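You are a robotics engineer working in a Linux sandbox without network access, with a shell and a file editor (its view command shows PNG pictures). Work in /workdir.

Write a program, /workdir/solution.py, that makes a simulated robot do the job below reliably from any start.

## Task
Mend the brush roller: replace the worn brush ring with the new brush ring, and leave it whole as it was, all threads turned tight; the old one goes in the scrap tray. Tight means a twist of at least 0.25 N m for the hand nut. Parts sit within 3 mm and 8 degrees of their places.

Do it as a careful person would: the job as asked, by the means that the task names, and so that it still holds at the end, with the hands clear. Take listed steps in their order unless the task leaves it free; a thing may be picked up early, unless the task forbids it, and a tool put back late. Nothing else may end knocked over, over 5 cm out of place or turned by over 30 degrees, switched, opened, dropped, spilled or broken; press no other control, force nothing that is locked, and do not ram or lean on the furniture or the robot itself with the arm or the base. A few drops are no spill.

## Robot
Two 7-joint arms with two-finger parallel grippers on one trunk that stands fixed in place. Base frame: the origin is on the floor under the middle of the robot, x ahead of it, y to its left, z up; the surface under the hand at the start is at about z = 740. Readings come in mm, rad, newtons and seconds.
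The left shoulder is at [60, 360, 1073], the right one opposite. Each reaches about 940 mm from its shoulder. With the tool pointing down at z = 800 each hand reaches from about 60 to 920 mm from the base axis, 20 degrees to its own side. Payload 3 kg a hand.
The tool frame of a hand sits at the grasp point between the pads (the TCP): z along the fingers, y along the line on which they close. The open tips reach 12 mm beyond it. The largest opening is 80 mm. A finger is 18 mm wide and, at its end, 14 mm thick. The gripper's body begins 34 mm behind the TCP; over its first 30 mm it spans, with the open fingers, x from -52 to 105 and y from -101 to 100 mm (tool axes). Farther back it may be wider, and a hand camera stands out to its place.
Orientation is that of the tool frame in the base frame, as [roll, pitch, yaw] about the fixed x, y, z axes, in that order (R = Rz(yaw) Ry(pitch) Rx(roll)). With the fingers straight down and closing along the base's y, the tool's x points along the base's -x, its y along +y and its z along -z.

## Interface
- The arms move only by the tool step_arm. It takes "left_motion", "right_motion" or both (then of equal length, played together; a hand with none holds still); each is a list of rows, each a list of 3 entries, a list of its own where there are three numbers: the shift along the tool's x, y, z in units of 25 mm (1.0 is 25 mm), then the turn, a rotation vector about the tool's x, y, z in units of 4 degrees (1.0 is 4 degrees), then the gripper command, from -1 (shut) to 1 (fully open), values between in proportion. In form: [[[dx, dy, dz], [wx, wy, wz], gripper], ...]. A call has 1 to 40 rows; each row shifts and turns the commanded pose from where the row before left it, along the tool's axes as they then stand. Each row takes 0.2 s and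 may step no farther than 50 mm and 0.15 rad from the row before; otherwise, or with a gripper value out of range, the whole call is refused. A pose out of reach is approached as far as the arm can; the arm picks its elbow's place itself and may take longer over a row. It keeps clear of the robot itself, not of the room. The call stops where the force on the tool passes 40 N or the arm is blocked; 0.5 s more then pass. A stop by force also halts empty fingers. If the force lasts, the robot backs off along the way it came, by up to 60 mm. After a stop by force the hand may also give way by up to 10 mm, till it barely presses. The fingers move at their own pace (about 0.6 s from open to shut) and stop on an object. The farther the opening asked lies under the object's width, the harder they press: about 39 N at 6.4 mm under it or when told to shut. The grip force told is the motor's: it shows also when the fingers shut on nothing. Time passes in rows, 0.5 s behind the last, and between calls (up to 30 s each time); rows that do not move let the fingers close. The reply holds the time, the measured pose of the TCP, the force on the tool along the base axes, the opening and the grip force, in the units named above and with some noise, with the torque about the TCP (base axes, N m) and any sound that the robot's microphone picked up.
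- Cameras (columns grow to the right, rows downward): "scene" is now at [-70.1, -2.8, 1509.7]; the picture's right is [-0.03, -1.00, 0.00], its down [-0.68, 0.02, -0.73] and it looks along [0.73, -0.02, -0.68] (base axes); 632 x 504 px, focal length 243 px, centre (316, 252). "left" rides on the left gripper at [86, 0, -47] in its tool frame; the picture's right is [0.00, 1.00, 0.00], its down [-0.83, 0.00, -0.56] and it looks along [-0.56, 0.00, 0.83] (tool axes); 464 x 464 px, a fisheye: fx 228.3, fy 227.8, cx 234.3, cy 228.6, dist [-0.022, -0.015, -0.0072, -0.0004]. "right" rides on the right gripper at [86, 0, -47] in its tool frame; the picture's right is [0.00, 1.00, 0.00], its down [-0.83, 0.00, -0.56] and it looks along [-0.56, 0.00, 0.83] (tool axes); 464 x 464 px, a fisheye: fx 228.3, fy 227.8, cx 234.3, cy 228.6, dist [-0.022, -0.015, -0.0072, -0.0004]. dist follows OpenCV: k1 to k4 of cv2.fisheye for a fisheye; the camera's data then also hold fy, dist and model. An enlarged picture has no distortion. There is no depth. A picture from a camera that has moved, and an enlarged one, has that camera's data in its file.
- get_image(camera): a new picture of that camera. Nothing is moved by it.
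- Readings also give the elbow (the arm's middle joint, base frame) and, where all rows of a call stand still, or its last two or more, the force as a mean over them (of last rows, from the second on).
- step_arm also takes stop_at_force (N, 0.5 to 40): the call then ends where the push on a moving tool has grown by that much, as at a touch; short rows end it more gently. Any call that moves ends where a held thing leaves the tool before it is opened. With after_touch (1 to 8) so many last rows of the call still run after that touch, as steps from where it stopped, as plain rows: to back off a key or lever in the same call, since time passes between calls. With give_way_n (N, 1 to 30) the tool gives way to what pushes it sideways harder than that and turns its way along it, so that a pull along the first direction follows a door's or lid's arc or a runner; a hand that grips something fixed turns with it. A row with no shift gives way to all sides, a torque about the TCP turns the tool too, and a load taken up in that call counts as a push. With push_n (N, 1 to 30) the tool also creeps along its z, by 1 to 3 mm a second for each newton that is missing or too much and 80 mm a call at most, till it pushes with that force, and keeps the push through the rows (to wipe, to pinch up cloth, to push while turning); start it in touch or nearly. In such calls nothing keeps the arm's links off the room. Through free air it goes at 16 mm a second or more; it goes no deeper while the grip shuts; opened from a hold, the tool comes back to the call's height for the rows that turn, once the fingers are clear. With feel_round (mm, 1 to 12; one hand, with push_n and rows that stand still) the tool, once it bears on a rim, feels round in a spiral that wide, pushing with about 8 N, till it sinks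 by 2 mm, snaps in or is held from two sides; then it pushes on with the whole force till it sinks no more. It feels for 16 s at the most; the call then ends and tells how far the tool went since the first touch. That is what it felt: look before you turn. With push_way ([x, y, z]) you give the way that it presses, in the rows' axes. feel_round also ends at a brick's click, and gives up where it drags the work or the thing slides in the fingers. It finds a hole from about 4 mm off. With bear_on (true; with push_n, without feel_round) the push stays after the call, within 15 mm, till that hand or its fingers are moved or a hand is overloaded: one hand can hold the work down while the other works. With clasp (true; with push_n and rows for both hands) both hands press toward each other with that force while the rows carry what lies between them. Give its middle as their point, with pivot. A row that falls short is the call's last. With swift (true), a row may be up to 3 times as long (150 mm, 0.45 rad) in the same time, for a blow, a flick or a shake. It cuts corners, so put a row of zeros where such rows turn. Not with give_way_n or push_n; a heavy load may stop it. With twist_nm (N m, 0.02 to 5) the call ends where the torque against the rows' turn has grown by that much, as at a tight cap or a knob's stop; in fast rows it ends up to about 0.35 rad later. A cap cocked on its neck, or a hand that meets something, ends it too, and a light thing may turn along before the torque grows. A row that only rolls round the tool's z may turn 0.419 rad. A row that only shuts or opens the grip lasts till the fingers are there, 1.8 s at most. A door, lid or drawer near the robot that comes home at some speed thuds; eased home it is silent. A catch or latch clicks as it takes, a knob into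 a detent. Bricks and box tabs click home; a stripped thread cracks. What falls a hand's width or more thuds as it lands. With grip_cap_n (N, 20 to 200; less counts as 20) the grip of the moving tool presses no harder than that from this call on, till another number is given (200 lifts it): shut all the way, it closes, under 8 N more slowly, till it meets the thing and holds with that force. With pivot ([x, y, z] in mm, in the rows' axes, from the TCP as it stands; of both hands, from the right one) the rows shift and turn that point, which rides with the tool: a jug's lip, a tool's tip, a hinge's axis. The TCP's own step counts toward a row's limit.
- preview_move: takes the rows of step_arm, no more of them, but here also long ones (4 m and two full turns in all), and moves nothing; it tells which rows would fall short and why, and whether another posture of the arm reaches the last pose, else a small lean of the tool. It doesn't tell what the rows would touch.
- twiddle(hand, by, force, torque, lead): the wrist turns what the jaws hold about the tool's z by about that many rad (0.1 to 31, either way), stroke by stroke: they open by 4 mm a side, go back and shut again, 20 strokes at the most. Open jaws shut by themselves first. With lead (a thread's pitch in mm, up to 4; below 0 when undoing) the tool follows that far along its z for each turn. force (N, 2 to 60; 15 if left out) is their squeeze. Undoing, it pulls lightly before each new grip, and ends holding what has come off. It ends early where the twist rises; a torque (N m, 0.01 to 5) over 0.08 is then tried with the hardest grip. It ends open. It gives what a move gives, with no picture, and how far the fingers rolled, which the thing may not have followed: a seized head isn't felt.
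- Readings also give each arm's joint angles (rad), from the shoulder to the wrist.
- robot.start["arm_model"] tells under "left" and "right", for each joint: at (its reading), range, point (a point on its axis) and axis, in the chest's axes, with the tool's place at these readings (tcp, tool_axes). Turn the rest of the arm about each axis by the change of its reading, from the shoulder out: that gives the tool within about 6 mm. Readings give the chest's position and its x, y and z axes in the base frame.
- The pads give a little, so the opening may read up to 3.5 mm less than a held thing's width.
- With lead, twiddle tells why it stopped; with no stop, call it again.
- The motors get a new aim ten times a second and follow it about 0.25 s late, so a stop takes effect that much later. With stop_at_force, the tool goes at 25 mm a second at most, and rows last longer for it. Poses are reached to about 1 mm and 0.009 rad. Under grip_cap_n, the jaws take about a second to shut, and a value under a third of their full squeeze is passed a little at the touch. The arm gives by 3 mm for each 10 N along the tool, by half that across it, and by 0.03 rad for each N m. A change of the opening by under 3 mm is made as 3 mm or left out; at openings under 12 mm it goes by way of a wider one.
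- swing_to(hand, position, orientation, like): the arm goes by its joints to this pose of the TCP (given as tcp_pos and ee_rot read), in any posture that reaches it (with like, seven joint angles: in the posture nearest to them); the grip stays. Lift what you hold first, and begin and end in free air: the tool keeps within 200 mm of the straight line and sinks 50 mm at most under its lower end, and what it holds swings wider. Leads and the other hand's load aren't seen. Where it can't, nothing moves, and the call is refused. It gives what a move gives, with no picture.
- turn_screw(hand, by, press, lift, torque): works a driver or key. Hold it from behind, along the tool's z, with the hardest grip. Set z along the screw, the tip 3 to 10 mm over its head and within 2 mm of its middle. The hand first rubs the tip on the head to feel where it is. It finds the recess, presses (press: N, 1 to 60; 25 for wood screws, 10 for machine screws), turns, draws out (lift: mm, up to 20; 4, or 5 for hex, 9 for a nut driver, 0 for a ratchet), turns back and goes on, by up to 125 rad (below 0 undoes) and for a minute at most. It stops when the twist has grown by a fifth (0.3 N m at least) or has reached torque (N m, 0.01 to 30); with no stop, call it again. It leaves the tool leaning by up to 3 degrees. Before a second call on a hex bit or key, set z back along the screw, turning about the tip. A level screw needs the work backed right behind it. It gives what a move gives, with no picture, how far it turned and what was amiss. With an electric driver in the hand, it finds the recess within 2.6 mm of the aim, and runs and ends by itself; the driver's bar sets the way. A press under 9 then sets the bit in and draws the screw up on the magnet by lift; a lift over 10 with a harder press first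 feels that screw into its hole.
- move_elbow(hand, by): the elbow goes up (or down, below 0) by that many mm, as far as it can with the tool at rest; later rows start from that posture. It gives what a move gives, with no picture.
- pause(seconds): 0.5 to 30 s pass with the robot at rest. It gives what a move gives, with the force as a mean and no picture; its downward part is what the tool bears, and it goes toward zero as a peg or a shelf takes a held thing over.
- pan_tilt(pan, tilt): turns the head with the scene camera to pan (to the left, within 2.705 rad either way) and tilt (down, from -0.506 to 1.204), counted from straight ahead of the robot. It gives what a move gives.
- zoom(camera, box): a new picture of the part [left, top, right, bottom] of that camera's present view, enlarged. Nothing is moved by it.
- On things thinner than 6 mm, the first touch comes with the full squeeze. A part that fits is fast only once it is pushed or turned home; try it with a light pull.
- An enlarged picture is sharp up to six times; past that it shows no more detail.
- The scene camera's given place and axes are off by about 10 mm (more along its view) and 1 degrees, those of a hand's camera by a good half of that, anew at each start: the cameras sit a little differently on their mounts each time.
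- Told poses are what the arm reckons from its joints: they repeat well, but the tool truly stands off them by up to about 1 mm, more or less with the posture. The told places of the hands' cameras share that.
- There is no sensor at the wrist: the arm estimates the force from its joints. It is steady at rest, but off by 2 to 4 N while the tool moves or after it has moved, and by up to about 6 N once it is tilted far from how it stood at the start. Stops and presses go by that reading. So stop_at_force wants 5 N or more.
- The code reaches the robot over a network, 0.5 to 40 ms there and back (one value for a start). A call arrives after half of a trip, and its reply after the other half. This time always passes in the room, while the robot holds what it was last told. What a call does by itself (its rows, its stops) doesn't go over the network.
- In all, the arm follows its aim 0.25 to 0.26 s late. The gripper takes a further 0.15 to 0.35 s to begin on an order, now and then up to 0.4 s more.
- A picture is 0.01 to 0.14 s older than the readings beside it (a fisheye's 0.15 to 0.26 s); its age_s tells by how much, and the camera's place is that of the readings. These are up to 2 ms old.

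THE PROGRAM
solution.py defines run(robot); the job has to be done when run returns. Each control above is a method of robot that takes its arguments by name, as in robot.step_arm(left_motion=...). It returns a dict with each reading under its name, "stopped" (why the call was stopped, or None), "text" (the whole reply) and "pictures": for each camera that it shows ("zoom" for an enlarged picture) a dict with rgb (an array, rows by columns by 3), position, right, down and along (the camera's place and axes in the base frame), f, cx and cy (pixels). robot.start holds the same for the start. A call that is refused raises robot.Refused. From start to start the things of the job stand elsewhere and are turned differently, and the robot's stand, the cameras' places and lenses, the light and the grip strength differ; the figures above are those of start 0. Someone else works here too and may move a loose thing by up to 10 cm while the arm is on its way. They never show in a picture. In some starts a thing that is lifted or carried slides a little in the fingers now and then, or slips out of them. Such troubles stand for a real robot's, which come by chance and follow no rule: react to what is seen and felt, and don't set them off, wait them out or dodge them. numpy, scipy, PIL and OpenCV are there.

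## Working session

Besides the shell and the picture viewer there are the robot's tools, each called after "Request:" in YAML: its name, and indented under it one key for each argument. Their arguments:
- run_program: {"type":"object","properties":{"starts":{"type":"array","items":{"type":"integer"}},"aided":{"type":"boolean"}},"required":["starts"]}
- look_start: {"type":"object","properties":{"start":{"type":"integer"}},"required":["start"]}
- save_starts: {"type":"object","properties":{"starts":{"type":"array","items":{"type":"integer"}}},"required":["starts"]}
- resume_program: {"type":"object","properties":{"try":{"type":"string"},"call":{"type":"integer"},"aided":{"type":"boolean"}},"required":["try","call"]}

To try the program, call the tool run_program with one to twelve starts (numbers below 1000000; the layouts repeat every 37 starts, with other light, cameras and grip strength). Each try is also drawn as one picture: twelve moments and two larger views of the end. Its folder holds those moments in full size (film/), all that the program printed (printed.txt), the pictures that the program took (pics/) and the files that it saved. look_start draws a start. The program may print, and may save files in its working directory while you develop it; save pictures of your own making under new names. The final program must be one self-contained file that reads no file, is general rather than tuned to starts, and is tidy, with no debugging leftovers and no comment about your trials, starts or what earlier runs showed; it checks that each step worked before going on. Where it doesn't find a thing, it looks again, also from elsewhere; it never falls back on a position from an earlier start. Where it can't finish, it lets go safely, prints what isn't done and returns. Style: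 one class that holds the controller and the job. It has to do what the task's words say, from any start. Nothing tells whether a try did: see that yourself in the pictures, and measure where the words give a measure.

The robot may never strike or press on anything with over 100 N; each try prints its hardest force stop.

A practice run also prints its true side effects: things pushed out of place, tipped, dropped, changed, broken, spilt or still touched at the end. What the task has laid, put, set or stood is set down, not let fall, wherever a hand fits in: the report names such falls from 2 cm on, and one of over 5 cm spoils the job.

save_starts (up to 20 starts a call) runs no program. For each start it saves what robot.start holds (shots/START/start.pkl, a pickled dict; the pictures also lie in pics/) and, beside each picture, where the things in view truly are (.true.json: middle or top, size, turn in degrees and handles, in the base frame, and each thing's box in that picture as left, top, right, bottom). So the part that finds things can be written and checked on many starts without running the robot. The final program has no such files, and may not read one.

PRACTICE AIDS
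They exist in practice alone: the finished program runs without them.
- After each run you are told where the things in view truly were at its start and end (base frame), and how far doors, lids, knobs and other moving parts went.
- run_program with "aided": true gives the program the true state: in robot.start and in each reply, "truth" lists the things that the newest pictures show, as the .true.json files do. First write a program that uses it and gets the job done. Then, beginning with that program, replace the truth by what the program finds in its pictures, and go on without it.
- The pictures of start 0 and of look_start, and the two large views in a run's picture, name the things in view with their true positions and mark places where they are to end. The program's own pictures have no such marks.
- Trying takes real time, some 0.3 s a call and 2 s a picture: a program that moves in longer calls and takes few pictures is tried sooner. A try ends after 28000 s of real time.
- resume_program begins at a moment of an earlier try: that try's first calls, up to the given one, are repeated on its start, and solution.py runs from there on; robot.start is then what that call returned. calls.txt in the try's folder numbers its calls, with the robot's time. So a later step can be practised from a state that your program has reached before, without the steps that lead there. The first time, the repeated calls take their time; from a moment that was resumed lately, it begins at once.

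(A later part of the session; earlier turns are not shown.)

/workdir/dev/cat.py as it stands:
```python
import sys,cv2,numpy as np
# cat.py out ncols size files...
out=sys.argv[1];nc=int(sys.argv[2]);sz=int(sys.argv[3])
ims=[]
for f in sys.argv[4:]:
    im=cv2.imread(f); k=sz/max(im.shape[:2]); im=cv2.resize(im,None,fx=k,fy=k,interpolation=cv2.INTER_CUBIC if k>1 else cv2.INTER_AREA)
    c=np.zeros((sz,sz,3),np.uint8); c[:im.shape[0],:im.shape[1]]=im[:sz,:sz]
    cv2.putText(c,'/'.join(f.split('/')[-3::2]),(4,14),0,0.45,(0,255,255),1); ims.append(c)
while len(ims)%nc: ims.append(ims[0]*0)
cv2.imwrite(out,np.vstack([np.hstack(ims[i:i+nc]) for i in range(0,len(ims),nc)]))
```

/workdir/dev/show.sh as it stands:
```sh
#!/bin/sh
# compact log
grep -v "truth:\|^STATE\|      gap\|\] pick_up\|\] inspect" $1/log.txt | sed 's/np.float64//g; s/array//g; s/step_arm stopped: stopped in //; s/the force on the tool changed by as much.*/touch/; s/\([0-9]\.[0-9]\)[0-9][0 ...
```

Request:
run_program:
  starts: [1,5,8,3,34,24,11,12]
  aided: true

```text
start 1: the program ran to its end; ended at 1006 s after 334 calls; force stops 0; side effects: none; picture: runs/036_start1/film.png
truly, at the start (base frame, mm): brush ring middle [647.0, 140.0, 790.0], turned -90.0 degrees; brush ring middle [702.0, 301.0, 756.0], turned -113.0 degrees; brush ring middle [647.0, 140.0, 878.0], turned -90.0 degrees; end disc middle [647.0, 140.0, 902.0], turned -90.0 degrees; sprocket middle [647.0, 140.0, 920.0], turned -90.0 degrees; hand nut middle [647.0, 140.0, 941.0], turned -90.0 degrees; worn brush ring middle [647.0, 140.0, 834.0], turned -90.0 degrees; scrap tray top [774.0, -137.0, 744.0], turned -92.0 degrees
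truly, at the end (base frame, mm): brush ring middle [647.0, 140.0, 790.0], turned -90.0 degrees; brush ring middle [647.0, 140.0, 834.0], turned -90.0 degrees; brush ring middle [647.0, 140.0, 878.0], turned -90.0 degrees; end disc middle [647.0, 140.0, 902.0], turned -73.0 degrees; sprocket middle [647.0, 140.0, 920.0], turned -88.0 degrees; hand nut middle [647.0, 140.0, 941.0], turned -137.0 degrees; worn brush ring middle [777.0, -137.0, 760.0], turned -90.0 degrees; scrap tray top [774.0, -137.0, 744.0], turned -92.0 degrees
done: the roller has its new ring and the worn one is in the scrap tray
END 334 calls, clock 1005.9 cpu 24

start 5: the program ran to its end; ended at 1244 s after 483 calls; force stops 0; side effects: none; picture: runs/036_start5/film.png
truly, at the start (base frame, mm): brush ring middle [597.0, -10.0, 790.0], turned -90.0 degrees; brush ring middle [649.0, 204.0, 756.0], turned -148.0 degrees; brush ring middle [597.0, -10.0, 878.0], turned -90.0 degrees; end disc middle [597.0, -10.0, 902.0], turned -90.0 degrees; sprocket middle [597.0, -10.0, 920.0], turned -90.0 degrees; hand nut middle [597.0, -10.0, 941.0], turned -90.0 degrees; worn brush ring middle [597.0, -10.0, 834.0], turned -90.0 degrees; scrap tray top [639.0, -270.0, 744.0], turned -91.0 degrees; scrap tray middle [639.0, -270.0, 757.0], turned -91.0 degrees
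truly, at the end (base frame, mm): brush ring middle [597.0, -10.0, 790.0], turned -90.0 degrees; brush ring middle [597.0, -9.0, 834.0], turned -150.0 degrees; brush ring middle [597.0, -10.0, 878.0], turned -89.0 degrees; end disc middle [598.0, -10.0, 902.0], turned -89.0 degrees; sprocket middle [597.0, -10.0, 920.0], turned -86.0 degrees; hand nut middle [597.0, -10.0, 941.0], turned 42.0 degrees; worn brush ring middle [641.0, -269.0, 760.0], turned -90.0 degrees; scrap tray top [639.0, -270.0, 744.0], turned -91.0 degrees; air elbow middle [521.0, 482.0, 764.0], turned -90.0 degrees; air elbow middle [521.0, 530.0, 764.0], turned -90.0 degrees; soft finger middle [616.0, 458.0, 797.0], turned -90.0 degrees; soft finger middle [616.0, 516.0, 797.0], turned -90.0 degrees; electric cross screwdriver middle [716.0, 560.0, 899.0], turned -90.0 degrees; soft finger middle [616.0, 574.0, 797.0], turned -90.0 degrees; screw and elbow holder middle [527.0, 550.0, 748.0], turned -90.0 degrees; soft finger middle [616.0, 632.0, 797.0], turned -90.0 degrees
truly, parts that move: way bar (green end pushed in: it drives in; red: o slides from -5 (shut) to 5 (open) mm: 5 at the start, 5 to 5 on the way, 5 at the end
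trying again: the worn ring slipped out of the fingers
trying again: the worn ring slipped out of the fingers
trying again: the new ring was missed by the jaws
trying again: the new ring slipped out of the fingers
trying again: the sprocket slipped out of the fingers
done: the roller has its new ring and the worn one is in the scrap tray
END 483 calls, clock 1244.3 cpu 36

start 8: the program ran to its end; ended at 1109 s after 379 calls; force stops 0; side effects: none; picture: runs/036_start8/film.png
truly, at the start (base frame, mm): brush ring middle [747.0, 90.0, 790.0], turned -90.0 degrees; brush ring middle [803.0, 363.0, 756.0], turned -170.0 degrees; brush ring middle [747.0, 90.0, 878.0], turned -90.0 degrees; end disc middle [747.0, 90.0, 902.0], turned -90.0 degrees; sprocket middle [747.0, 90.0, 920.0], turned -90.0 degrees; hand nut middle [747.0, 90.0, 941.0], turned -90.0 degrees; worn brush ring middle [747.0, 90.0, 834.0], turned -90.0 degrees; scrap tray top [849.0, -98.0, 744.0], turned -61.0 degrees
truly, at the end (base frame, mm): brush ring middle [747.0, 90.0, 790.0], turned -90.0 degrees; brush ring middle [747.0, 90.0, 834.0], turned -150.0 degrees; brush ring middle [747.0, 90.0, 878.0], turned -90.0 degrees; end disc middle [748.0, 91.0, 902.0], turned -90.0 degrees; sprocket middle [747.0, 90.0, 920.0], turned -90.0 degrees; hand nut middle [747.0, 90.0, 941.0], turned -143.0 degrees; worn brush ring middle [861.0, -97.0, 760.0], turned 94.0 degrees; scrap tray top [849.0, -98.0, 744.0], turned -61.0 degrees
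trying again: the top ring slipped out of the fingers
trying again: the hand nut is not where it lay
done: the roller has its new ring and the worn one is in the scrap tray
END 379 calls, clock 1108.9 cpu 31

start 3: the program ran to its end; ended at 968 s after 328 calls; force stops 0; side effects: none; picture: runs/036_start3/film.png
truly, at the start (base frame, mm): brush ring middle [647.0, -260.0, 790.0], turned -90.0 degrees; brush ring middle [517.0, -126.0, 756.0], turned -76.0 degrees; brush ring middle [647.0, -260.0, 878.0], turned -90.0 degrees; end disc middle [647.0, -260.0, 902.0], turned -90.0 degrees; sprocket middle [647.0, -260.0, 920.0], turned -90.0 degrees; hand nut middle [647.0, -260.0, 941.0], turned -90.0 degrees; worn brush ring middle [647.0, -260.0, 834.0], turned -90.0 degrees; scrap tray top [718.0, -567.0, 744.0], turned -87.0 degrees
truly, at the end (base frame, mm): brush ring middle [647.0, -260.0, 790.0], turned -90.0 degrees; brush ring middle [647.0, -260.0, 834.0], turned -89.0 degrees; brush ring middle [647.0, -260.0, 878.0], turned -90.0 degrees; end disc middle [647.0, -261.0, 902.0], turned -90.0 degrees; sprocket middle [647.0, -260.0, 920.0], turned -90.0 degrees; hand nut middle [647.0, -260.0, 941.0], turned 34.0 degrees; worn brush ring middle [720.0, -567.0, 760.0], turned -151.0 degrees; scrap tray top [718.0, -567.0, 744.0], turned -87.0 degrees; soft finger middle [666.0, 382.0, 797.0], turned -90.0 degrees; air elbow middle [571.0, 280.0, 764.0], turned -90.0 degrees
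trying again: the new ring slipped out of the fingers
done: the roller has its new ring and the worn one is in the scrap tray
END 328 calls, clock 967.8 cpu 20

start 34: the program ran to its end; ended at 1054 s after 354 calls; force stops 0; side effects: none; picture: runs/036_start34/film.png
truly, at the start (base frame, mm): brush ring middle [797.0, 90.0, 790.0], turned -90.0 degrees; brush ring middle [848.0, 214.0, 756.0], turned -1.0 degrees; brush ring middle [797.0, 90.0, 878.0], turned -90.0 degrees; end disc middle [797.0, 90.0, 902.0], turned -90.0 degrees; sprocket middle [797.0, 90.0, 920.0], turned -90.0 degrees; hand nut middle [797.0, 90.0, 941.0], turned -90.0 degrees; worn brush ring middle [797.0, 90.0, 834.0], turned -90.0 degrees; scrap tray top [808.0, -114.0, 744.0], turned -117.0 degrees
truly, at the end (base frame, mm): brush ring middle [797.0, 90.0, 790.0], turned -90.0 degrees; brush ring middle [797.0, 90.0, 834.0], turned -90.0 degrees; brush ring middle [797.0, 91.0, 878.0], turned -90.0 degrees; end disc middle [797.0, 91.0, 902.0], turned -89.0 degrees; sprocket middle [797.0, 90.0, 920.0], turned -89.0 degrees; hand nut middle [797.0, 90.0, 941.0], turned -143.0 degrees; worn brush ring middle [809.0, -119.0, 760.0], turned 30.0 degrees; scrap tray top [808.0, -114.0, 744.0], turned -117.0 degrees
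trying again: the hand nut has shifted in the fingers
done: the roller has its new ring and the worn one is in the scrap tray
END 354 calls, clock 1054.2 cpu 26

start 24: the program ran to its end; ended at 1240 s after 359 calls; force stops 0; side effects: none; picture: runs/036_start24/film.png
truly, at the start (base frame, mm): brush ring middle [697.0, 90.0, 790.0], turned -90.0 degrees; brush ring middle [849.0, 200.0, 756.0], turned 81.0 degrees; brush ring middle [697.0, 90.0, 878.0], turned -90.0 degrees; end disc middle [697.0, 90.0, 902.0], turned -90.0 degrees; sprocket middle [697.0, 90.0, 920.0], turned -90.0 degrees; hand nut middle [697.0, 90.0, 941.0], turned -90.0 degrees; worn brush ring middle [697.0, 90.0, 834.0], turned -90.0 degrees; scrap tray top [685.0, -164.0, 744.0], turned -116.0 degrees; scrap tray middle [685.0, -164.0, 757.0], turned -116.0 degrees; soft finger middle [716.0, 558.0, 797.0], turned -90.0 degrees
truly, at the end (base frame, mm): brush ring middle [697.0, 90.0, 790.0], turned -90.0 degrees; spacer middle [697.0, 90.0, 812.0], turned -90.0 degrees; brush ring middle [849.0, 200.0, 756.0], turned 81.0 degrees; brush ring middle [697.0, 90.0, 878.0], turned -90.0 degrees; end disc middle [697.0, 90.0, 902.0], turned -90.0 degrees; sprocket middle [697.0, 90.0, 920.0], turned -90.0 degrees; hand nut middle [539.0, 1026.0, 761.0], turned 88.0 degrees; worn brush ring middle [697.0, 90.0, 834.0], turned -90.0 degrees; scrap tray top [685.0, -164.0, 744.0], turned -116.0 degrees
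truly, parts that move: way bar (green end pushed in: it drives in; red: o slides from -5 (shut) to 5 (open) mm: 5 at the start, 5 to 5 on the way, 5 at the end; electric cross screwdriver shaft turns from 0 (shut) to 360 (open) degrees: -0 at the start, -0 to -0 on the way, -0 at the end
trying again: the hand nut slipped out of the fingers
trying again: the hand nut is nowhere to be seen
trying again: the hand nut is nowhere to be seen
trying again: the hand nut is nowhere to be seen
line 1409, in g
    r = f(self, *a, **k)
  File "solution.py", line 954, in search
    raise Trouble(f"the {name} is nowhere to be seen")
          ~~~~~~~^^^^^^^^^^^^^^^^^^^^^^^^^^^^^^^^^^^^^
  File "solution.py", line 1467, in _count
    if _seen[text] > (1 if "nut is not seen in its place" in text else 3): raise KeyboardInterrupt(text)
                                                                           ^^^^^^^^^^^^^^^^^^^^^^^^^^^^^
KeyboardInterrupt: the hand nut is nowhere to be seen

END 359 calls, clock 1240.3 cpu 121

start 11: the program ran to its end; ended at 56 s after 21 calls; force stops 0; side effects: none; picture: runs/036_start11/film.png
truly, at the start (base frame, mm): brush ring middle [697.0, 90.0, 790.0], turned -90.0 degrees; brush ring middle [609.0, 243.0, 756.0], turned 161.0 degrees; brush ring middle [697.0, 90.0, 878.0], turned -90.0 degrees; end disc middle [697.0, 90.0, 902.0], turned -90.0 degrees; sprocket middle [697.0, 90.0, 920.0], turned -90.0 degrees; hand nut middle [697.0, 90.0, 941.0], turned -90.0 degrees; worn brush ring middle [697.0, 90.0, 834.0], turned -90.0 degrees; scrap tray top [695.0, -99.0, 744.0], turned -111.0 degrees
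truly, at the end (base frame, mm): brush ring middle [697.0, 90.0, 790.0], turned -90.0 degrees; spacer middle [697.0, 90.0, 812.0], turned -90.0 degrees; brush ring middle [609.0, 243.0, 756.0], turned 161.0 degrees; brush ring middle [697.0, 90.0, 878.0], turned -90.0 degrees; end disc middle [697.0, 90.0, 902.0], turned -90.0 degrees; sprocket middle [697.0, 90.0, 920.0], turned -90.0 degrees; hand nut middle [697.0, 90.0, 941.0], turned -90.0 degrees; worn brush ring middle [697.0, 90.0, 834.0], turned -90.0 degrees; scrap tray top [695.0, -99.0, 744.0], turned -111.0 degrees
  return _methods._mean(a, axis=axis, dtype=dtype,
  ret = um.true_divide(
trying again: the hand nut is not seen clearly on the roller
trying again: the hand nut is not seen clearly on the roller
trying again: the hand nut is not seen clearly on the roller
ile "solution.py", line 805, in get_bearings
    raise Trouble("the hand nut is not seen clearly on the roller")
          ~~~~~~~^^^^^^^^^^^^^^^^^^^^^^^^^^^^^^^^^^^^^^^^^^^^^^^^^^
  File "solution.py", line 1467, in _count
    if _seen[text] > (1 if "nut is not seen in its place" in text else 3): raise KeyboardInterrupt(text)
                                                                           ^^^^^^^^^^^^^^^^^^^^^^^^^^^^^
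KeyboardInterrupt: the hand nut is not seen clearly on the roller

END 21 calls, clock 55.5 cpu 9

start 12: the program ran to its end; ended at 1002 s after 340 calls; force stops 0; side effects: none; picture: runs/036_start12/film.png
truly, at the start (base frame, mm): brush ring middle [697.0, -10.0, 790.0], turned -90.0 degrees; brush ring middle [681.0, 191.0, 756.0], turned 139.0 degrees; brush ring middle [697.0, -10.0, 878.0], turned -90.0 degrees; end disc middle [697.0, -10.0, 902.0], turned -90.0 degrees; sprocket middle [697.0, -10.0, 920.0], turned -90.0 degrees; hand nut middle [697.0, -10.0, 941.0], turned -90.0 degrees; worn brush ring middle [697.0, -10.0, 834.0], turned -90.0 degrees; scrap tray top [723.0, -289.0, 744.0], turned -93.0 degrees; scrap tray middle [723.0, -289.0, 757.0], turned -93.0 degrees
truly, at the end (base frame, mm): brush ring middle [697.0, -10.0, 790.0], turned -90.0 degrees; brush ring middle [697.0, -9.0, 834.0], turned 150.0 degrees; brush ring middle [697.0, -10.0, 878.0], turned -91.0 degrees; end disc middle [697.0, -11.0, 902.0], turned -90.0 degrees; sprocket middle [697.0, -9.0, 920.0], turned -90.0 degrees; hand nut middle [697.0, -10.0, 941.0], turned 39.0 degrees; worn brush ring middle [726.0, -291.0, 760.0], turned -90.0 degrees; scrap tray top [723.0, -289.0, 744.0], turned -93.0 degrees; air elbow middle [621.0, 482.0, 764.0], turned -90.0 degrees; air elbow middle [621.0, 530.0, 764.0], turned -90.0 degrees
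done: the roller has its new ring and the worn one is in the scrap tray
END 340 calls, clock 1001.8 cpu 23
```

```bash
cd /workdir; dev/show.sh runs/036_start24 | head -40; python3 dev/cat.py v.png 3 464 runs/036_start11/pics/000_left.png runs/036_start11/pics/000_right.png runs/036_start11/pics/000_scene.png runs/036_start24/film/11*.png runs/036_start24/pics/000_left.png runs/036_start24/pics/000_scene.png; grep -n "shifted" -B6 runs/036_start34/log.txt | cut -c1-200 | head -12
```

```text
[0 t=0] get_bearings
[0 t=0] survey
[3 t=10] sight left hand nut [720. 88. 953.] 80
 -> [698.2 84. 953. ] yaw 0.2 tilt [0. 0.] score 0.42 ERR [ 1.2 -6. 0.5] yawerr 0.2 truetilt 0 cpu 0.3
[5 t=10] calibrate left hand nut [698.2 84. 953. ]
 -> [697.1 89.7 952.8] mount [ 4.9 2.4 -11.7 -0.1 -0.1 0.9] true (([697. , 90. , 952.5]), -90.0, 0)
[25 t=43] take_off hand nut
[25 t=43] find_on_shaft hand nut
[26 t=53] sight left hand nut [697.1 89.7 952.8] 6 xyzw
 -> [696.5 89.5 953.3] yaw -0.4 tilt [0. 0.] score 0.78 ERR [-0.5 -0.5 0.8] yawerr -0.4 truetilt 0 cpu 0.2
[27 t=53] sight left hand nut [696.5 89.5 952.8]
 -> [696.8 89.5 952.8] yaw -0.5 tilt [0. 0.] score 0.76 ERR [-0.2 -0.5 0.3] yawerr -0.5 truetilt 0 cpu 0.2
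[28 t=53] unscrew
 [33 t=249] twiddle stopped: it has come off its thread and is still held
[34 t=250] park left
[35 t=252] set_down [497.1 89.7 762.8] left -180.0 0.0
 SLIP at [696.7, 90.5, 1006.0] [400.0, -450.2, 1144.7] 0.0 80.0
 [36 t=253] row 2 (left hand): the held thing left the tool; the commanded pose is now the measured one
 [36] heard: thud
 set_down TROUBLE the hand nut slipped out of the fingers
 park TROUBLE the hand nut slipped out of the fingers
 take_off TROUBLE the hand nut slipped out of the fingers
PRINT trying again: the hand nut slipped out of the fingers
[38 t=256] find_on_shaft hand nut
[39 t=261] sight left hand nut [697.1 89.7 952.8] 6 xyzw
 -> None; true (([ 539. , 1026. , 772.5]), 88.0, 90)
[40 t=261] sight left hand nut [697.1 89.7 961.8] 6 xyzwt
 -> None; true (([ 539. , 1026. , 772.5]), 88.0, 90)
[41 t=261] sight left hand nut [697.1 89.7 970.8] 6 xyzwt
 -> None; true (([ 539. , 1026. , 772.5]), 88.0, 90)
[42 t=261] search hand nut [ 696.7 90.5 1002. ]
[43 t=265] candidates left hand nut [ 696.7 90.5 1002. ]
 -> [] cpu 1.0
[45 t=268] candidates left hand nut [ 516.7 90.5 1002. ]
 -> [] cpu 1.0
[47 t=272] candidates left hand nut [ 696.7 -89.5 1002. ]
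 -> [] cpu 1.0
[49 t=277] candidates left hand nut [ 696.7 270.5 1002. ]
 -> [] cpu 1.0
[51 t=282] candidates left hand nut [ 516.7 -89.5 1002. ]
215-[313 t=808] grasp hand nut left -195.3580633708212 0
216-      gap [40.3, 63.3]
217-[318 t=816] screw_on
218-[318 t=816] line_up hand nut
219-[320 t=821] sight left hand nut [ 796.6   88.7 1008.2] 10 xyzwt
220-      -> None; true (array([ 797. ,   89. , 1008.5]), -90.0, 0)
221:      line_up TROUBLE the hand nut has shifted in the fingers
222:      screw_on TROUBLE the hand nut has shifted in the fingers
223:      put_on TROUBLE the hand nut has shifted in the fingers
224:PRINT trying again: the hand nut has shifted in the fingers
```

View /workdir/v.png

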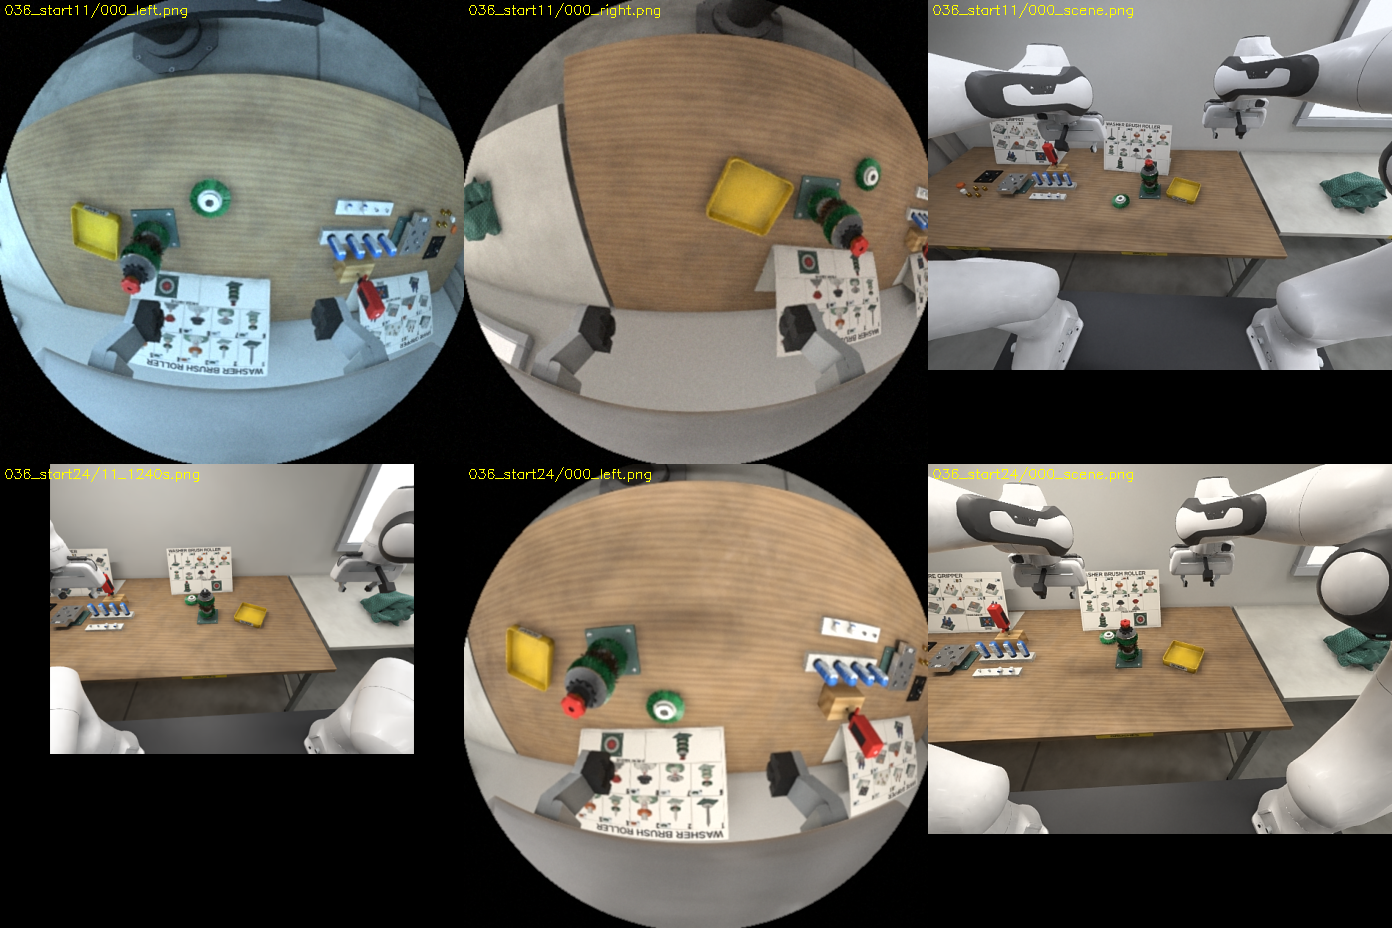

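```bash
cd /workdir && wc -l dev/job.py && sed -n 1,460p dev/job.py
```

```text
1352 dev/job.py
"""Mend the washer brush roller: swap its worn brush ring for the new one.

The roller is a stack of parts on an upright hexagonal shaft, clamped by a hand nut. The parts
above the worn ring are taken off one by one and laid on the bench, the worn ring goes to the
scrap tray, and the stack is built up again with the new ring.

The shaft stands far above the lower parts, so they are gripped with a leaning hand. Its camera
then looks down the bore of the held part, which is how part and shaft are lined up.

Lengths are in mm and angles in degrees. A hand's stance is its grip point, its heading (the
compass direction of its camera side) and its lean (from straight down toward that heading).
"""
from collections import namedtuple
from contextlib import suppress
from itertools import islice, product

import cv2
import numpy as np
from scipy.optimize import differential_evolution, least_squares, minimize

Kind = namedtuple("Kind", "height radius width bite offset lean period outline colour band solid")
Place = namedtuple("Place", "top yaw tilt score", defaults=(0.0, np.zeros(2), 0.0))
Hold = namedtuple("Hold", "name slant yaw")
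Stance = namedtuple("Stance", "hand point heading lean")
View = namedtuple("View", "camera picture origin axes")


class Trouble(Exception):
    """A step did not work."""


def polygon(radii, angles, depth):
    """Evenly spaced points and tangents of a closed outline, depth below a part's top."""
    angles = np.radians(angles)
    corners = np.column_stack([radii * np.cos(angles), radii * np.sin(angles)])
    corners = np.vstack([corners, corners[:1]])
    sides = np.diff(corners, axis=0)
    lengths = np.linalg.norm(sides, axis=1)
    starts = np.r_[0, np.cumsum(lengths)]
    along = np.arange(0.4, starts[-1], 0.8)
    side = np.searchsorted(starts, along) - 1
    tangents = sides[side] / lengths[side, None]
    return corners[side] + tangents * (along - starts[side])[:, None], tangents, depth


def circle(radius, depth=0.0, lobes=0.0):
    angles = np.arange(0, 360, 2.0)
    return polygon(radius * (1 + lobes * np.cos(np.radians(6 * angles))), angles, depth)


def hexagon(across_flats, depth=0.0):
    return polygon(across_flats / np.sqrt(3), np.arange(0, 360, 60.0), depth)


def teeth(depth):
    angles = (np.arange(0, 360, 30.0)[:, None] + [-10.5, -3.5, 3.5, 10.5]).ravel()
    return polygon(np.tile([23.7, 29.0, 29.0, 23.7], 12), angles, depth)


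def brush_ring(lean, colour, bristles, hub):
    solid = [(21, 0, 10, hub), (27.5, 10, 11, hub), (46, 11, 31, bristles), (27.5, 31, 32, hub)]
    return Kind(32, 47, 41.2, 8.5, 0, lean, 60, [hexagon(20), circle(21), circle(27.5, 10)],
                colour, (32, 42, 11), solid)


# width is what the jaws read on a part, bite how far they reach below its top, offset how far their
# middle is from its axis, and lean that of the hand which fits it. period is the turn after which it
# fits again (0 if round), band the radii and depth at which it shows its colour, and solid its shape
# as cylinders: radius, upper and lower depth, colour.
KINDS = {
    "hand nut": Kind(23, 22, 39.5, 13, 0, 0, 60,
                     [circle(5.35, 0, 0.08), circle(17.1, 0, 0.085), circle(19.95, 2, 0.085)],
                     "red", (8, 15, 0), [(20, 0, 14, "red"), (12, 14, 19, "red"), (13, 19, 23, "brass")]),
    "sprocket": Kind(20, 29, 37.4, 9.5, 0, 50, 60, [hexagon(20), circle(19), teeth(14)],
                     "grey", (13, 17, 0), [(19, 0, 14, "grey"), (26.5, 14, 20, "grey")]),
    "end disc": Kind(16, 42, 37.6, 9, 0, 50, 0, [circle(11.6), circle(19), circle(42, 12)],
                     "grey", (24, 38, 12), [(19, 0, 12, "grey"), (42, 12, 16, "grey")]),
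    "spacer": Kind(12, 25, 49, 8.5, 0, 50, 0, [circle(11.6, 1), circle(12.8), circle(25)],
                   "orange", (15, 23, 0), [(25, 0, 12, "orange")]),
    "top ring": brush_ring(55, "green", "green", "grey"),
    "worn ring": brush_ring(62, "brown", "dark", "wood"),
    "new ring": brush_ring(62, "green", "green", "grey"),
    "shaft": Kind(0, 12, 0, 0, 0, 55, 60, [circle(4.1), hexagon(12.8, 20), hexagon(19.2, 26)],
                  None, None, None),
}
# The same parts lying on their heads. Those wider than the jaws are pinched between bore and rim.
UPTURNED = "upturned "
KINDS.update({UPTURNED + name: KINDS[name]._replace(**underside) for name, underside in {
    "hand nut": dict(width=25.5, bite=8, colour="brass", band=(7, 12, 0),
                     outline=[circle(6.2), circle(13), circle(19.95, 11, 0.085)]),
    "sprocket": dict(width=56, bite=8, band=(13, 22, 0), outline=[hexagon(20), teeth(0)]),
    "end disc": dict(width=34, bite=6, offset=24.7, lean=0, band=(16, 38, 0),
                     outline=[circle(11.6), circle(42)]),
    **{ring: dict(width=36, bite=4, offset=28.5, lean=35, band=(32, 42, 1),
                  outline=[hexagon(20), circle(27.5)])
       for ring in ("top ring", "worn ring", "new ring")}}.items()})
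STACK = ["hand nut", "sprocket", "end disc", "top ring", "spacer", "worn ring"]

BENCH = 740.0            # first guess of the bench's height
NUT_TOP = 213.0          # heights over the bench
STUD_TOP = 210.0
TRAVEL = 262.0
RING_HEIGHT = 32.0
PITCH = 1.5
NUT_TORQUE = 0.55
TRAY = (160.0, 150.0, 35.0)
TRAY_FLOOR = 4.0

SIDE = {"left": 1, "right": -1}
FINGER = 14.0            # thickness at the tip
GRIP_AHEAD = 4.0         # the grip point lies this far beyond the TCP
PAD_EDGE = np.array([[9.0, 8.5], [6.5, 11.0]])
HAND_BOXES = [((-19, 19), (-101, 101), (-105, -37)),
              ((-52, -29), (-18, 18), (-84, -47)),
              ((74, 110), (-15, 15), (-86, -53))]
FAST, STEADY, SLOW = 30.0, 5.0, 2.0     # mm a row
LEANS = (0, 20, 35, -20, 50, -35)
BOWS = (0.0, 0.2, 0.5, 0.9)
TRIES = 8
TOUCH = 8.0                             # N
VIEWPOINTS = [(310, 20, 70), (260, 15, 50), (240, 35, 90), (200, 0, 45), (200, -15, 110), (150, 20, 70),
              (130, 45, 110), (110, 35, 50), (90, 55, 55), (75, 62, 130)]     # heading, lean, height
CELL = 4.0                              # mm, of the maps of the bench


def rotation(vector):
    return cv2.Rodrigues(np.asarray(vector, float))[0]


def rotation_vector(matrix):
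    return cv2.Rodrigues(matrix)[0].ravel()


def spin(yaw):
    return rotation([0, 0, np.radians(yaw)])


def up(height):
    return np.array([0.0, 0.0, height])


def wrap(angle, period):
    return (angle + period / 2) % period - period / 2 if period else 0.0


def square(middle, half, step):
    """The points of a level grid round a point; its rows run along x."""
    ticks = np.arange(-round(half / step), round(half / step) + 1) * step
    return np.dstack(np.meshgrid(ticks, ticks, [0.0], indexing="ij")) + middle


def apart(points, point):
    """Level distances."""
    return np.linalg.norm(points[..., :2] - point[:2], axis=-1)


def other(hand):
    return "right" if hand == "left" else "left"


def tool_axes(heading, lean):
    return spin(heading) @ rotation([0, -np.radians(lean), 0]) @ np.diag([1.0, -1.0, -1.0])


def tool_pose(stance):
    axes = tool_axes(stance.heading, stance.lean)
    return stance.point - GRIP_AHEAD * axes[:, 2], axes


def raised(stance, by):
    return stance._replace(point=stance.point + up(by))


def drawn_back(stance, by):
    return stance._replace(point=stance.point - by * tool_axes(stance.heading, stance.lean)[:, 2])


def at_height(stance, height):
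    return stance._replace(point=np.r_[stance.point[:2], height])


def between(start, goal, share, bow=0.0):
    """A stance on the way between two others; a bow bends that way to where the arm turns freely."""
    point, heading, lean = (a + share * (b - a) for a, b in zip(start[1:], goal[1:]))
    point[:2] += bow * np.sin(np.pi * share) * ([400, 250 * SIDE[goal.hand]] - point[:2])
    return Stance(goal.hand, point, heading, lean)


class BrushRollerJob:
    """The robot's controller, its sight, and the steps of the job."""

    def __init__(self, robot):
        self.robot = robot
        self.reading = robot.start
        self.opening = {hand: 80.0 for hand in SIDE}
        self.aim = {hand: self.measured_pose(hand) for hand in SIDE}
        self.mount_error = {camera: np.zeros(6) for camera in ("scene", "left", "right")}
        self.calibrated = set()
        self.mount = {}
        for hand in SIDE:
            view = self.view(hand, robot.start["pictures"][hand])
            position, axes = self.aim[hand]
            self.mount[hand] = axes.T @ (view.origin - position), axes.T @ view.axes
        self.bench = BENCH
        self.wood = {}
        self.scene_shift = np.zeros(3)
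        self.lying = {}
        self.held = {}
        self.lost = {}
        self.clutter = np.zeros((0, 4))
        self.stack = NUT_TOP
        self.shaft = self.nut_axis = self.tray = self.bare = self.worker = self.topmost = None

    # ------------------------------------------------------------------ motion

    def measured_pose(self, hand):
        roll, pitch, yaw = self.reading[hand + "_ee_rot"]
        axes = rotation([0, 0, yaw]) @ rotation([0, pitch, 0]) @ rotation([roll, 0, 0])
        return np.array(self.reading[hand + "_tcp_pos"], float), axes

    def stance(self, hand):
        """The stance that the hand was last told to take."""
        position, axes = self.aim[hand]
        heading = np.degrees(np.arctan2(axes[0, 1], -axes[1, 1]))
        middle = (np.degrees(self.reading[hand + "_joint angles"][6]) - 200) * SIDE[hand]
        lean = np.degrees(np.arctan2(axes[2, 0], -axes[2, 2]))
        return Stance(hand, position + GRIP_AHEAD * axes[:, 2],
                      middle + wrap(heading - middle, 360), lean)

    def gap(self, hand):
        return self.reading[hand + "_finger_gap"]

    def play(self, hand, steps, **options):
        """Plays (shift, turn) steps in the tool's axes; tells why the call stopped, if it did."""
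        grip = self.opening[hand] / 40 - 1
        rows = [[(shift / 25).tolist(), (np.degrees(turn) / 4).tolist(), grip]
                for shift, turn in steps]
        self.reading = self.robot.step_arm(**{hand + "_motion": rows}, **options)
        return self.reading["stopped"]

    def hold_still(self, hand, rows, **options):
        return self.play(hand, [(np.zeros(3), np.zeros(3))] * rows, **options)

    def move(self, goal, pace=FAST, guard=None, bow=0.0):
        """Moves to a stance; False if the hand was stopped or fell short."""
        hand, start = goal.hand, self.stance(goal.hand)
        way = [between(start, goal, share, bow).point for share in np.linspace(0, 1, 21)]
        length = 20 * np.linalg.norm(np.diff(way, axis=0), axis=1).max()
        rows = max(length / pace, np.hypot(goal.heading - start.heading, goal.lean - start.lean) / 5)
        shares = np.linspace(0, 1, int(rows) + 2 + 2 * (rows > 1 and pace > STEADY))[1:]
        if pace > STEADY:
            shares = (shares + (1 - np.cos(np.pi * shares)) / 2) / 2
        steps = []
        position, axes = self.aim[hand]
        for share in np.r_[shares, 1.0]:
            pose = tool_pose(between(start, goal, share, bow))
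            steps.append((axes.T @ (pose[0] - position), rotation_vector(axes.T @ pose[1])))
            position, axes = pose
        options = {"stop_at_force": guard} if guard else {}
        stopped = any(self.play(hand, steps[i:i + 40], **options) for i in range(0, len(steps), 40))
        now = self.measured_pose(hand)
        miss = max(np.linalg.norm(now[0] - position),
                   80 * np.linalg.norm(rotation_vector(axes.T @ now[1])))
        self.aim[hand] = now if stopped or miss > 1 else (position, axes)
        self.check_hold(hand)
        return not stopped and miss < 4

    def arrive(self, goal, pace=FAST, guard=None, bow=0.0):
        """Moves to a stance, and if that fails tries the rest of the way gently."""
        return self.move(goal, pace, guard, bow) or self.move(goal, STEADY, guard or 12)

    def go(self, goal, pace=FAST, guard=None, bow=0.0):
        if not self.arrive(goal, pace, guard, bow):
            raise Trouble(f"the {goal.hand} hand could not get to {goal.point.round()}")

    def rise(self, hand, height, pace=FAST, guard=None):
        now = self.stance(hand)
        if now.point[2] < height - 2:
            self.go(at_height(now, height), pace, guard)

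    def travel(self, goal):
        """Goes up, across and down to a stance, no higher than what stands on the way asks for."""
        start, ceiling = self.stance(goal.hand), self.bench + TRAVEL
        height = max(start.point[2], goal.point[2])
        while height < ceiling and not self.way_is_clear(start, goal, height):
            height = min(height + 40, ceiling)
        self.rise(goal.hand, min(height, ceiling))
        across = at_height(goal, max(min(height, ceiling), goal.point[2]))
        bow = next((bow for bow in BOWS if self.posture(across, bow, True)), BOWS[-1])
        if not self.arrive(across, bow=bow):
            self.rise(goal.hand, ceiling)
            across = at_height(goal, max(ceiling, goal.point[2]))
            self.go(across, bow=BOWS[-1])
        if across.point[2] > goal.point[2]:
            self.go(goal)

    def set_jaws(self, hand, opening):
        if opening != self.opening[hand] or not opening:
            self.opening[hand] = float(opening)
            self.hold_still(hand, 3)

    def retire(self, hand):
        """Takes a hand up and out to its own side."""
        rest = Stance(hand, np.array([400.0, 450 * SIDE[hand], self.bench + 400]), -180.0 * SIDE[hand], 0.0)
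        if np.linalg.norm(self.stance(hand).point - rest.point) > 20:
            self.rise(hand, self.bench + TRAVEL)
            self.go(rest, bow=0.3)

    def check_hold(self, hand):
        hold = self.held.get(hand)
        if hold and (self.gap(hand) < KINDS[hold.name].width - 5
                     or "left the tool" in (self.reading["stopped"] or "")):
            self.release(hand)
            self.lose(hold.name, self.stance(hand).point, "slipped out of the fingers")

    def lose(self, name, near, how):
        self.lying.pop(name, None)
        self.lost[name.removeprefix(UPTURNED)] = near
        raise Trouble(f"the {name} {how}")

    # ------------------------------------------------------------------ reach and clearance

    def arm_at(self, hand, joints):
        """The tool's pose and each joint's point and axis, in the base frame."""
        model = self.robot.start["arm_model"][hand]
        turn = np.array(self.robot.start["chest axes"]).T
        shift = np.array(self.robot.start["chest position"], float)
        points, axes = [], []
        for point, axis, angle in zip(np.array(model["point"]), np.array(model["axis"]),
                                      joints - model["at"]):
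            points.append(turn @ point + shift)
            axes.append(turn @ axis)
            turn = turn @ rotation(axis * angle)
            shift = points[-1] - turn @ point
        return (turn @ model["tcp"] + shift, turn @ np.array(model["tool_axes"]).T,
                np.array(points), np.array(axes))

    def posture(self, goal, bow=0.0, all_the_way=False):
        """Joint points and axes with which the arm would take a stance; None if out of reach."""
        hand, start = goal.hand, self.stance(goal.hand)
        joints = np.array(self.reading[hand + "_joint angles"], float)
        low, high = np.array(self.robot.start["arm_model"][hand]["range"]).T + [[0.12], [-0.12]]
        low[3] = 0.6
        for share in np.linspace(0, 1, 13)[1:]:
            position, axes = tool_pose(between(start, goal, share, bow))
            for _ in range(20 if share == 1 else 6):
                at, turned, points, hinges = self.arm_at(hand, joints)
                error = np.r_[(position - at) / 300, rotation_vector(axes @ turned.T)]
                if np.linalg.norm(error) < (0.002 if share == 1 else 0.01):
                    break
                jacobian = np.vstack([np.cross(hinges, at - points).T / 300, hinges.T])
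                change = jacobian.T @ np.linalg.solve(jacobian @ jacobian.T + 0.003 * np.eye(6), error)
                joints = np.clip(joints + np.clip(change, -0.3, 0.3), low, high)
            else:
                if all_the_way or share == 1:
                    return None
        return points, hinges

    def obstacles(self, without=None):
        """What stands on the bench, as upright cylinders: x, y, radius, height of the top."""
        rows = [np.r_[place.top[:2], KINDS[name].radius, place.top[2]]
                for name, place in self.lying.items() if name != without]
        rows += [np.r_[self.shaft.top[:2], radius, self.bench + height] for radius, height in
                 ((68, 14), (48, min(self.stack, 172)), (30, self.stack), (12, NUT_TOP))]
        for along in np.linspace(-1, 1, 9):
            for wall in ((along, 1), (along, -1), (1, along), (-1, along)):
                offset = spin(self.tray.yaw)[:2, :2] @ np.multiply(wall, TRAY[:2]) / 2
                rows.append(np.r_[self.tray.top[:2] + offset, 8, self.bench + TRAY[2]])
        return np.vstack(rows + [self.clutter])

    def clearance(self, balls, obstacles):
        """The least distance from balls (x, y, z, radius) to the obstacles."""
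        middle = balls[:, :2].mean(axis=0)
        near = obstacles[np.linalg.norm(obstacles[:, :2] - middle, axis=1) < 450]
        beside = np.linalg.norm(balls[:, None, :2] - near[:, :2], axis=2) - near[:, 2]
        above = balls[:, 2:3] - near[:, 3]
        distance = np.hypot(np.maximum(beside, 0), np.maximum(above, 0)) - balls[:, 3:]
        return distance.min(initial=np.inf)

    def hand_balls(self, stance, opening):
        """The hand, its camera and the last link of the wrist as balls in the base frame."""
        balls = [(x, y, z, 0) for xs, ys, zs in HAND_BOXES for x in xs for z in zs
                 for y in np.linspace(*ys, int(ys[1] / 10) + 2)]
        balls += [(0, sign * (opening / 2 + out), z, 11)
                  for sign in (1, -1) for out, z in ((6, 2), (17, -25))]
        balls += [(0, 0, z, 48) for z in (-150, -200, -250)]
        balls = np.array(balls, float)
        position, axes = tool_pose(stance)
        balls[:, :3] = balls[:, :3] @ axes.T + position
        return balls

    def way_is_clear(self, start, goal, height):
        hold = self.held.get(goal.hand)
        obstacles = self.obstacles()
        if abs(goal.heading - start.heading) + abs(goal.lean - start.lean) > 70:
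            return False
        for share in np.linspace(0, 1, 9):
            stance = at_height(between(start, goal, share), height)
            balls = [self.hand_balls(stance, 80)]
            if hold:
                kind = KINDS[hold.name]
                balls.append([np.r_[stance.point - up(10), kind.radius + kind.offset]])
            wrist = stance.point - 214 * tool_pose(stance)[1][:, 2]
            if (self.clearance(np.vstack(balls), obstacles) < 15
                    or self.clearance(np.array([np.r_[wrist, 160]]), obstacles) < 0):
                return False
        return self.posture(at_height(goal, height), all_the_way=True) is not None

    def can_take(self, stance, opening=80, without=None, room=12):
        """Whether the arm reaches a stance, and the hover over it, without touching anything."""
        obstacles = self.obstacles(without)
        balls = self.hand_balls(stance, opening)
        if (balls[balls[:, 3] == 0, 2].min() < self.bench + 3
                or self.clearance(balls, obstacles) < room):
            return False
        posture = self.posture(stance)
        if posture is None or self.posture(at_height(stance, self.bench + TRAVEL)) is None:
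            return False
        points, hinges = posture
        elbow, wrist = points[3], points[4]
        forearm = [np.r_[wrist + s * (elbow - wrist) + offset * hinges[5], radius]
                   for s in (0, 0.2, 0.4) for offset, radius in ((0, 62), (-85, 48))]
        return self.clearance(np.array(forearm), obstacles) > room + 8

    def grip_stance(self, hand, name, top, heading, lean, tilt=0.0):
        """The stance in which the pads bite a part; tilt is the lean of the part's own axis."""
        kind, slant, axes = KINDS[name], np.radians(lean - tilt), tool_axes(heading, tilt)
        tip = ((PAD_EDGE - [0, GRIP_AHEAD]) @ [abs(np.sin(slant)), np.cos(slant)]).max()
        return Stance(hand, top + axes @ [0, kind.offset, kind.bite - tip], float(heading), float(lean))

    def open_for(self, name):
        kind = KINDS[name]
        return min(kind.width + (8 if kind.offset else 22), 80)

    def fits(self, hand, name, top, heading, lean, tilt=0.0, room=12):
        stance = self.grip_stance(hand, name, top, heading, lean, tilt)
        return self.can_take(stance, self.open_for(name), name, room)

    def free_spots(self, name, near):
        """Where on the bare bench a part's top could come to lie, near and roomy spots first."""
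        kind = KINDS[name]
        obstacles = self.obstacles(name)
        spots = self.bare[self.bare[:, 2] > kind.radius + 30]
        cost = np.linalg.norm(spots[:, :2] - near[:2], axis=1) - 1.5 * np.minimum(spots[:, 2], 130)
        for spot in spots[np.argsort(cost)[:900], :2]:
            if self.clearance(np.array([np.r_[spot, 0, kind.radius]]), obstacles) > 30:
                yield np.r_[spot, self.bench + kind.height]

    # ------------------------------------------------------------------ pictures

    def view(self, camera, picture):
        """A picture with its camera's pose, corrected by what is known of the mount."""
        axes = np.column_stack([picture["right"], picture["down"], picture["along"]])
        error = self.mount_error[camera]
        origin = picture["position"] + axes @ error[:3]
        if camera == "scene":
            origin = origin + self.scene_shift
        return View(camera, picture, origin, axes @ rotation(error[3:]))

    def snap(self, camera):
```

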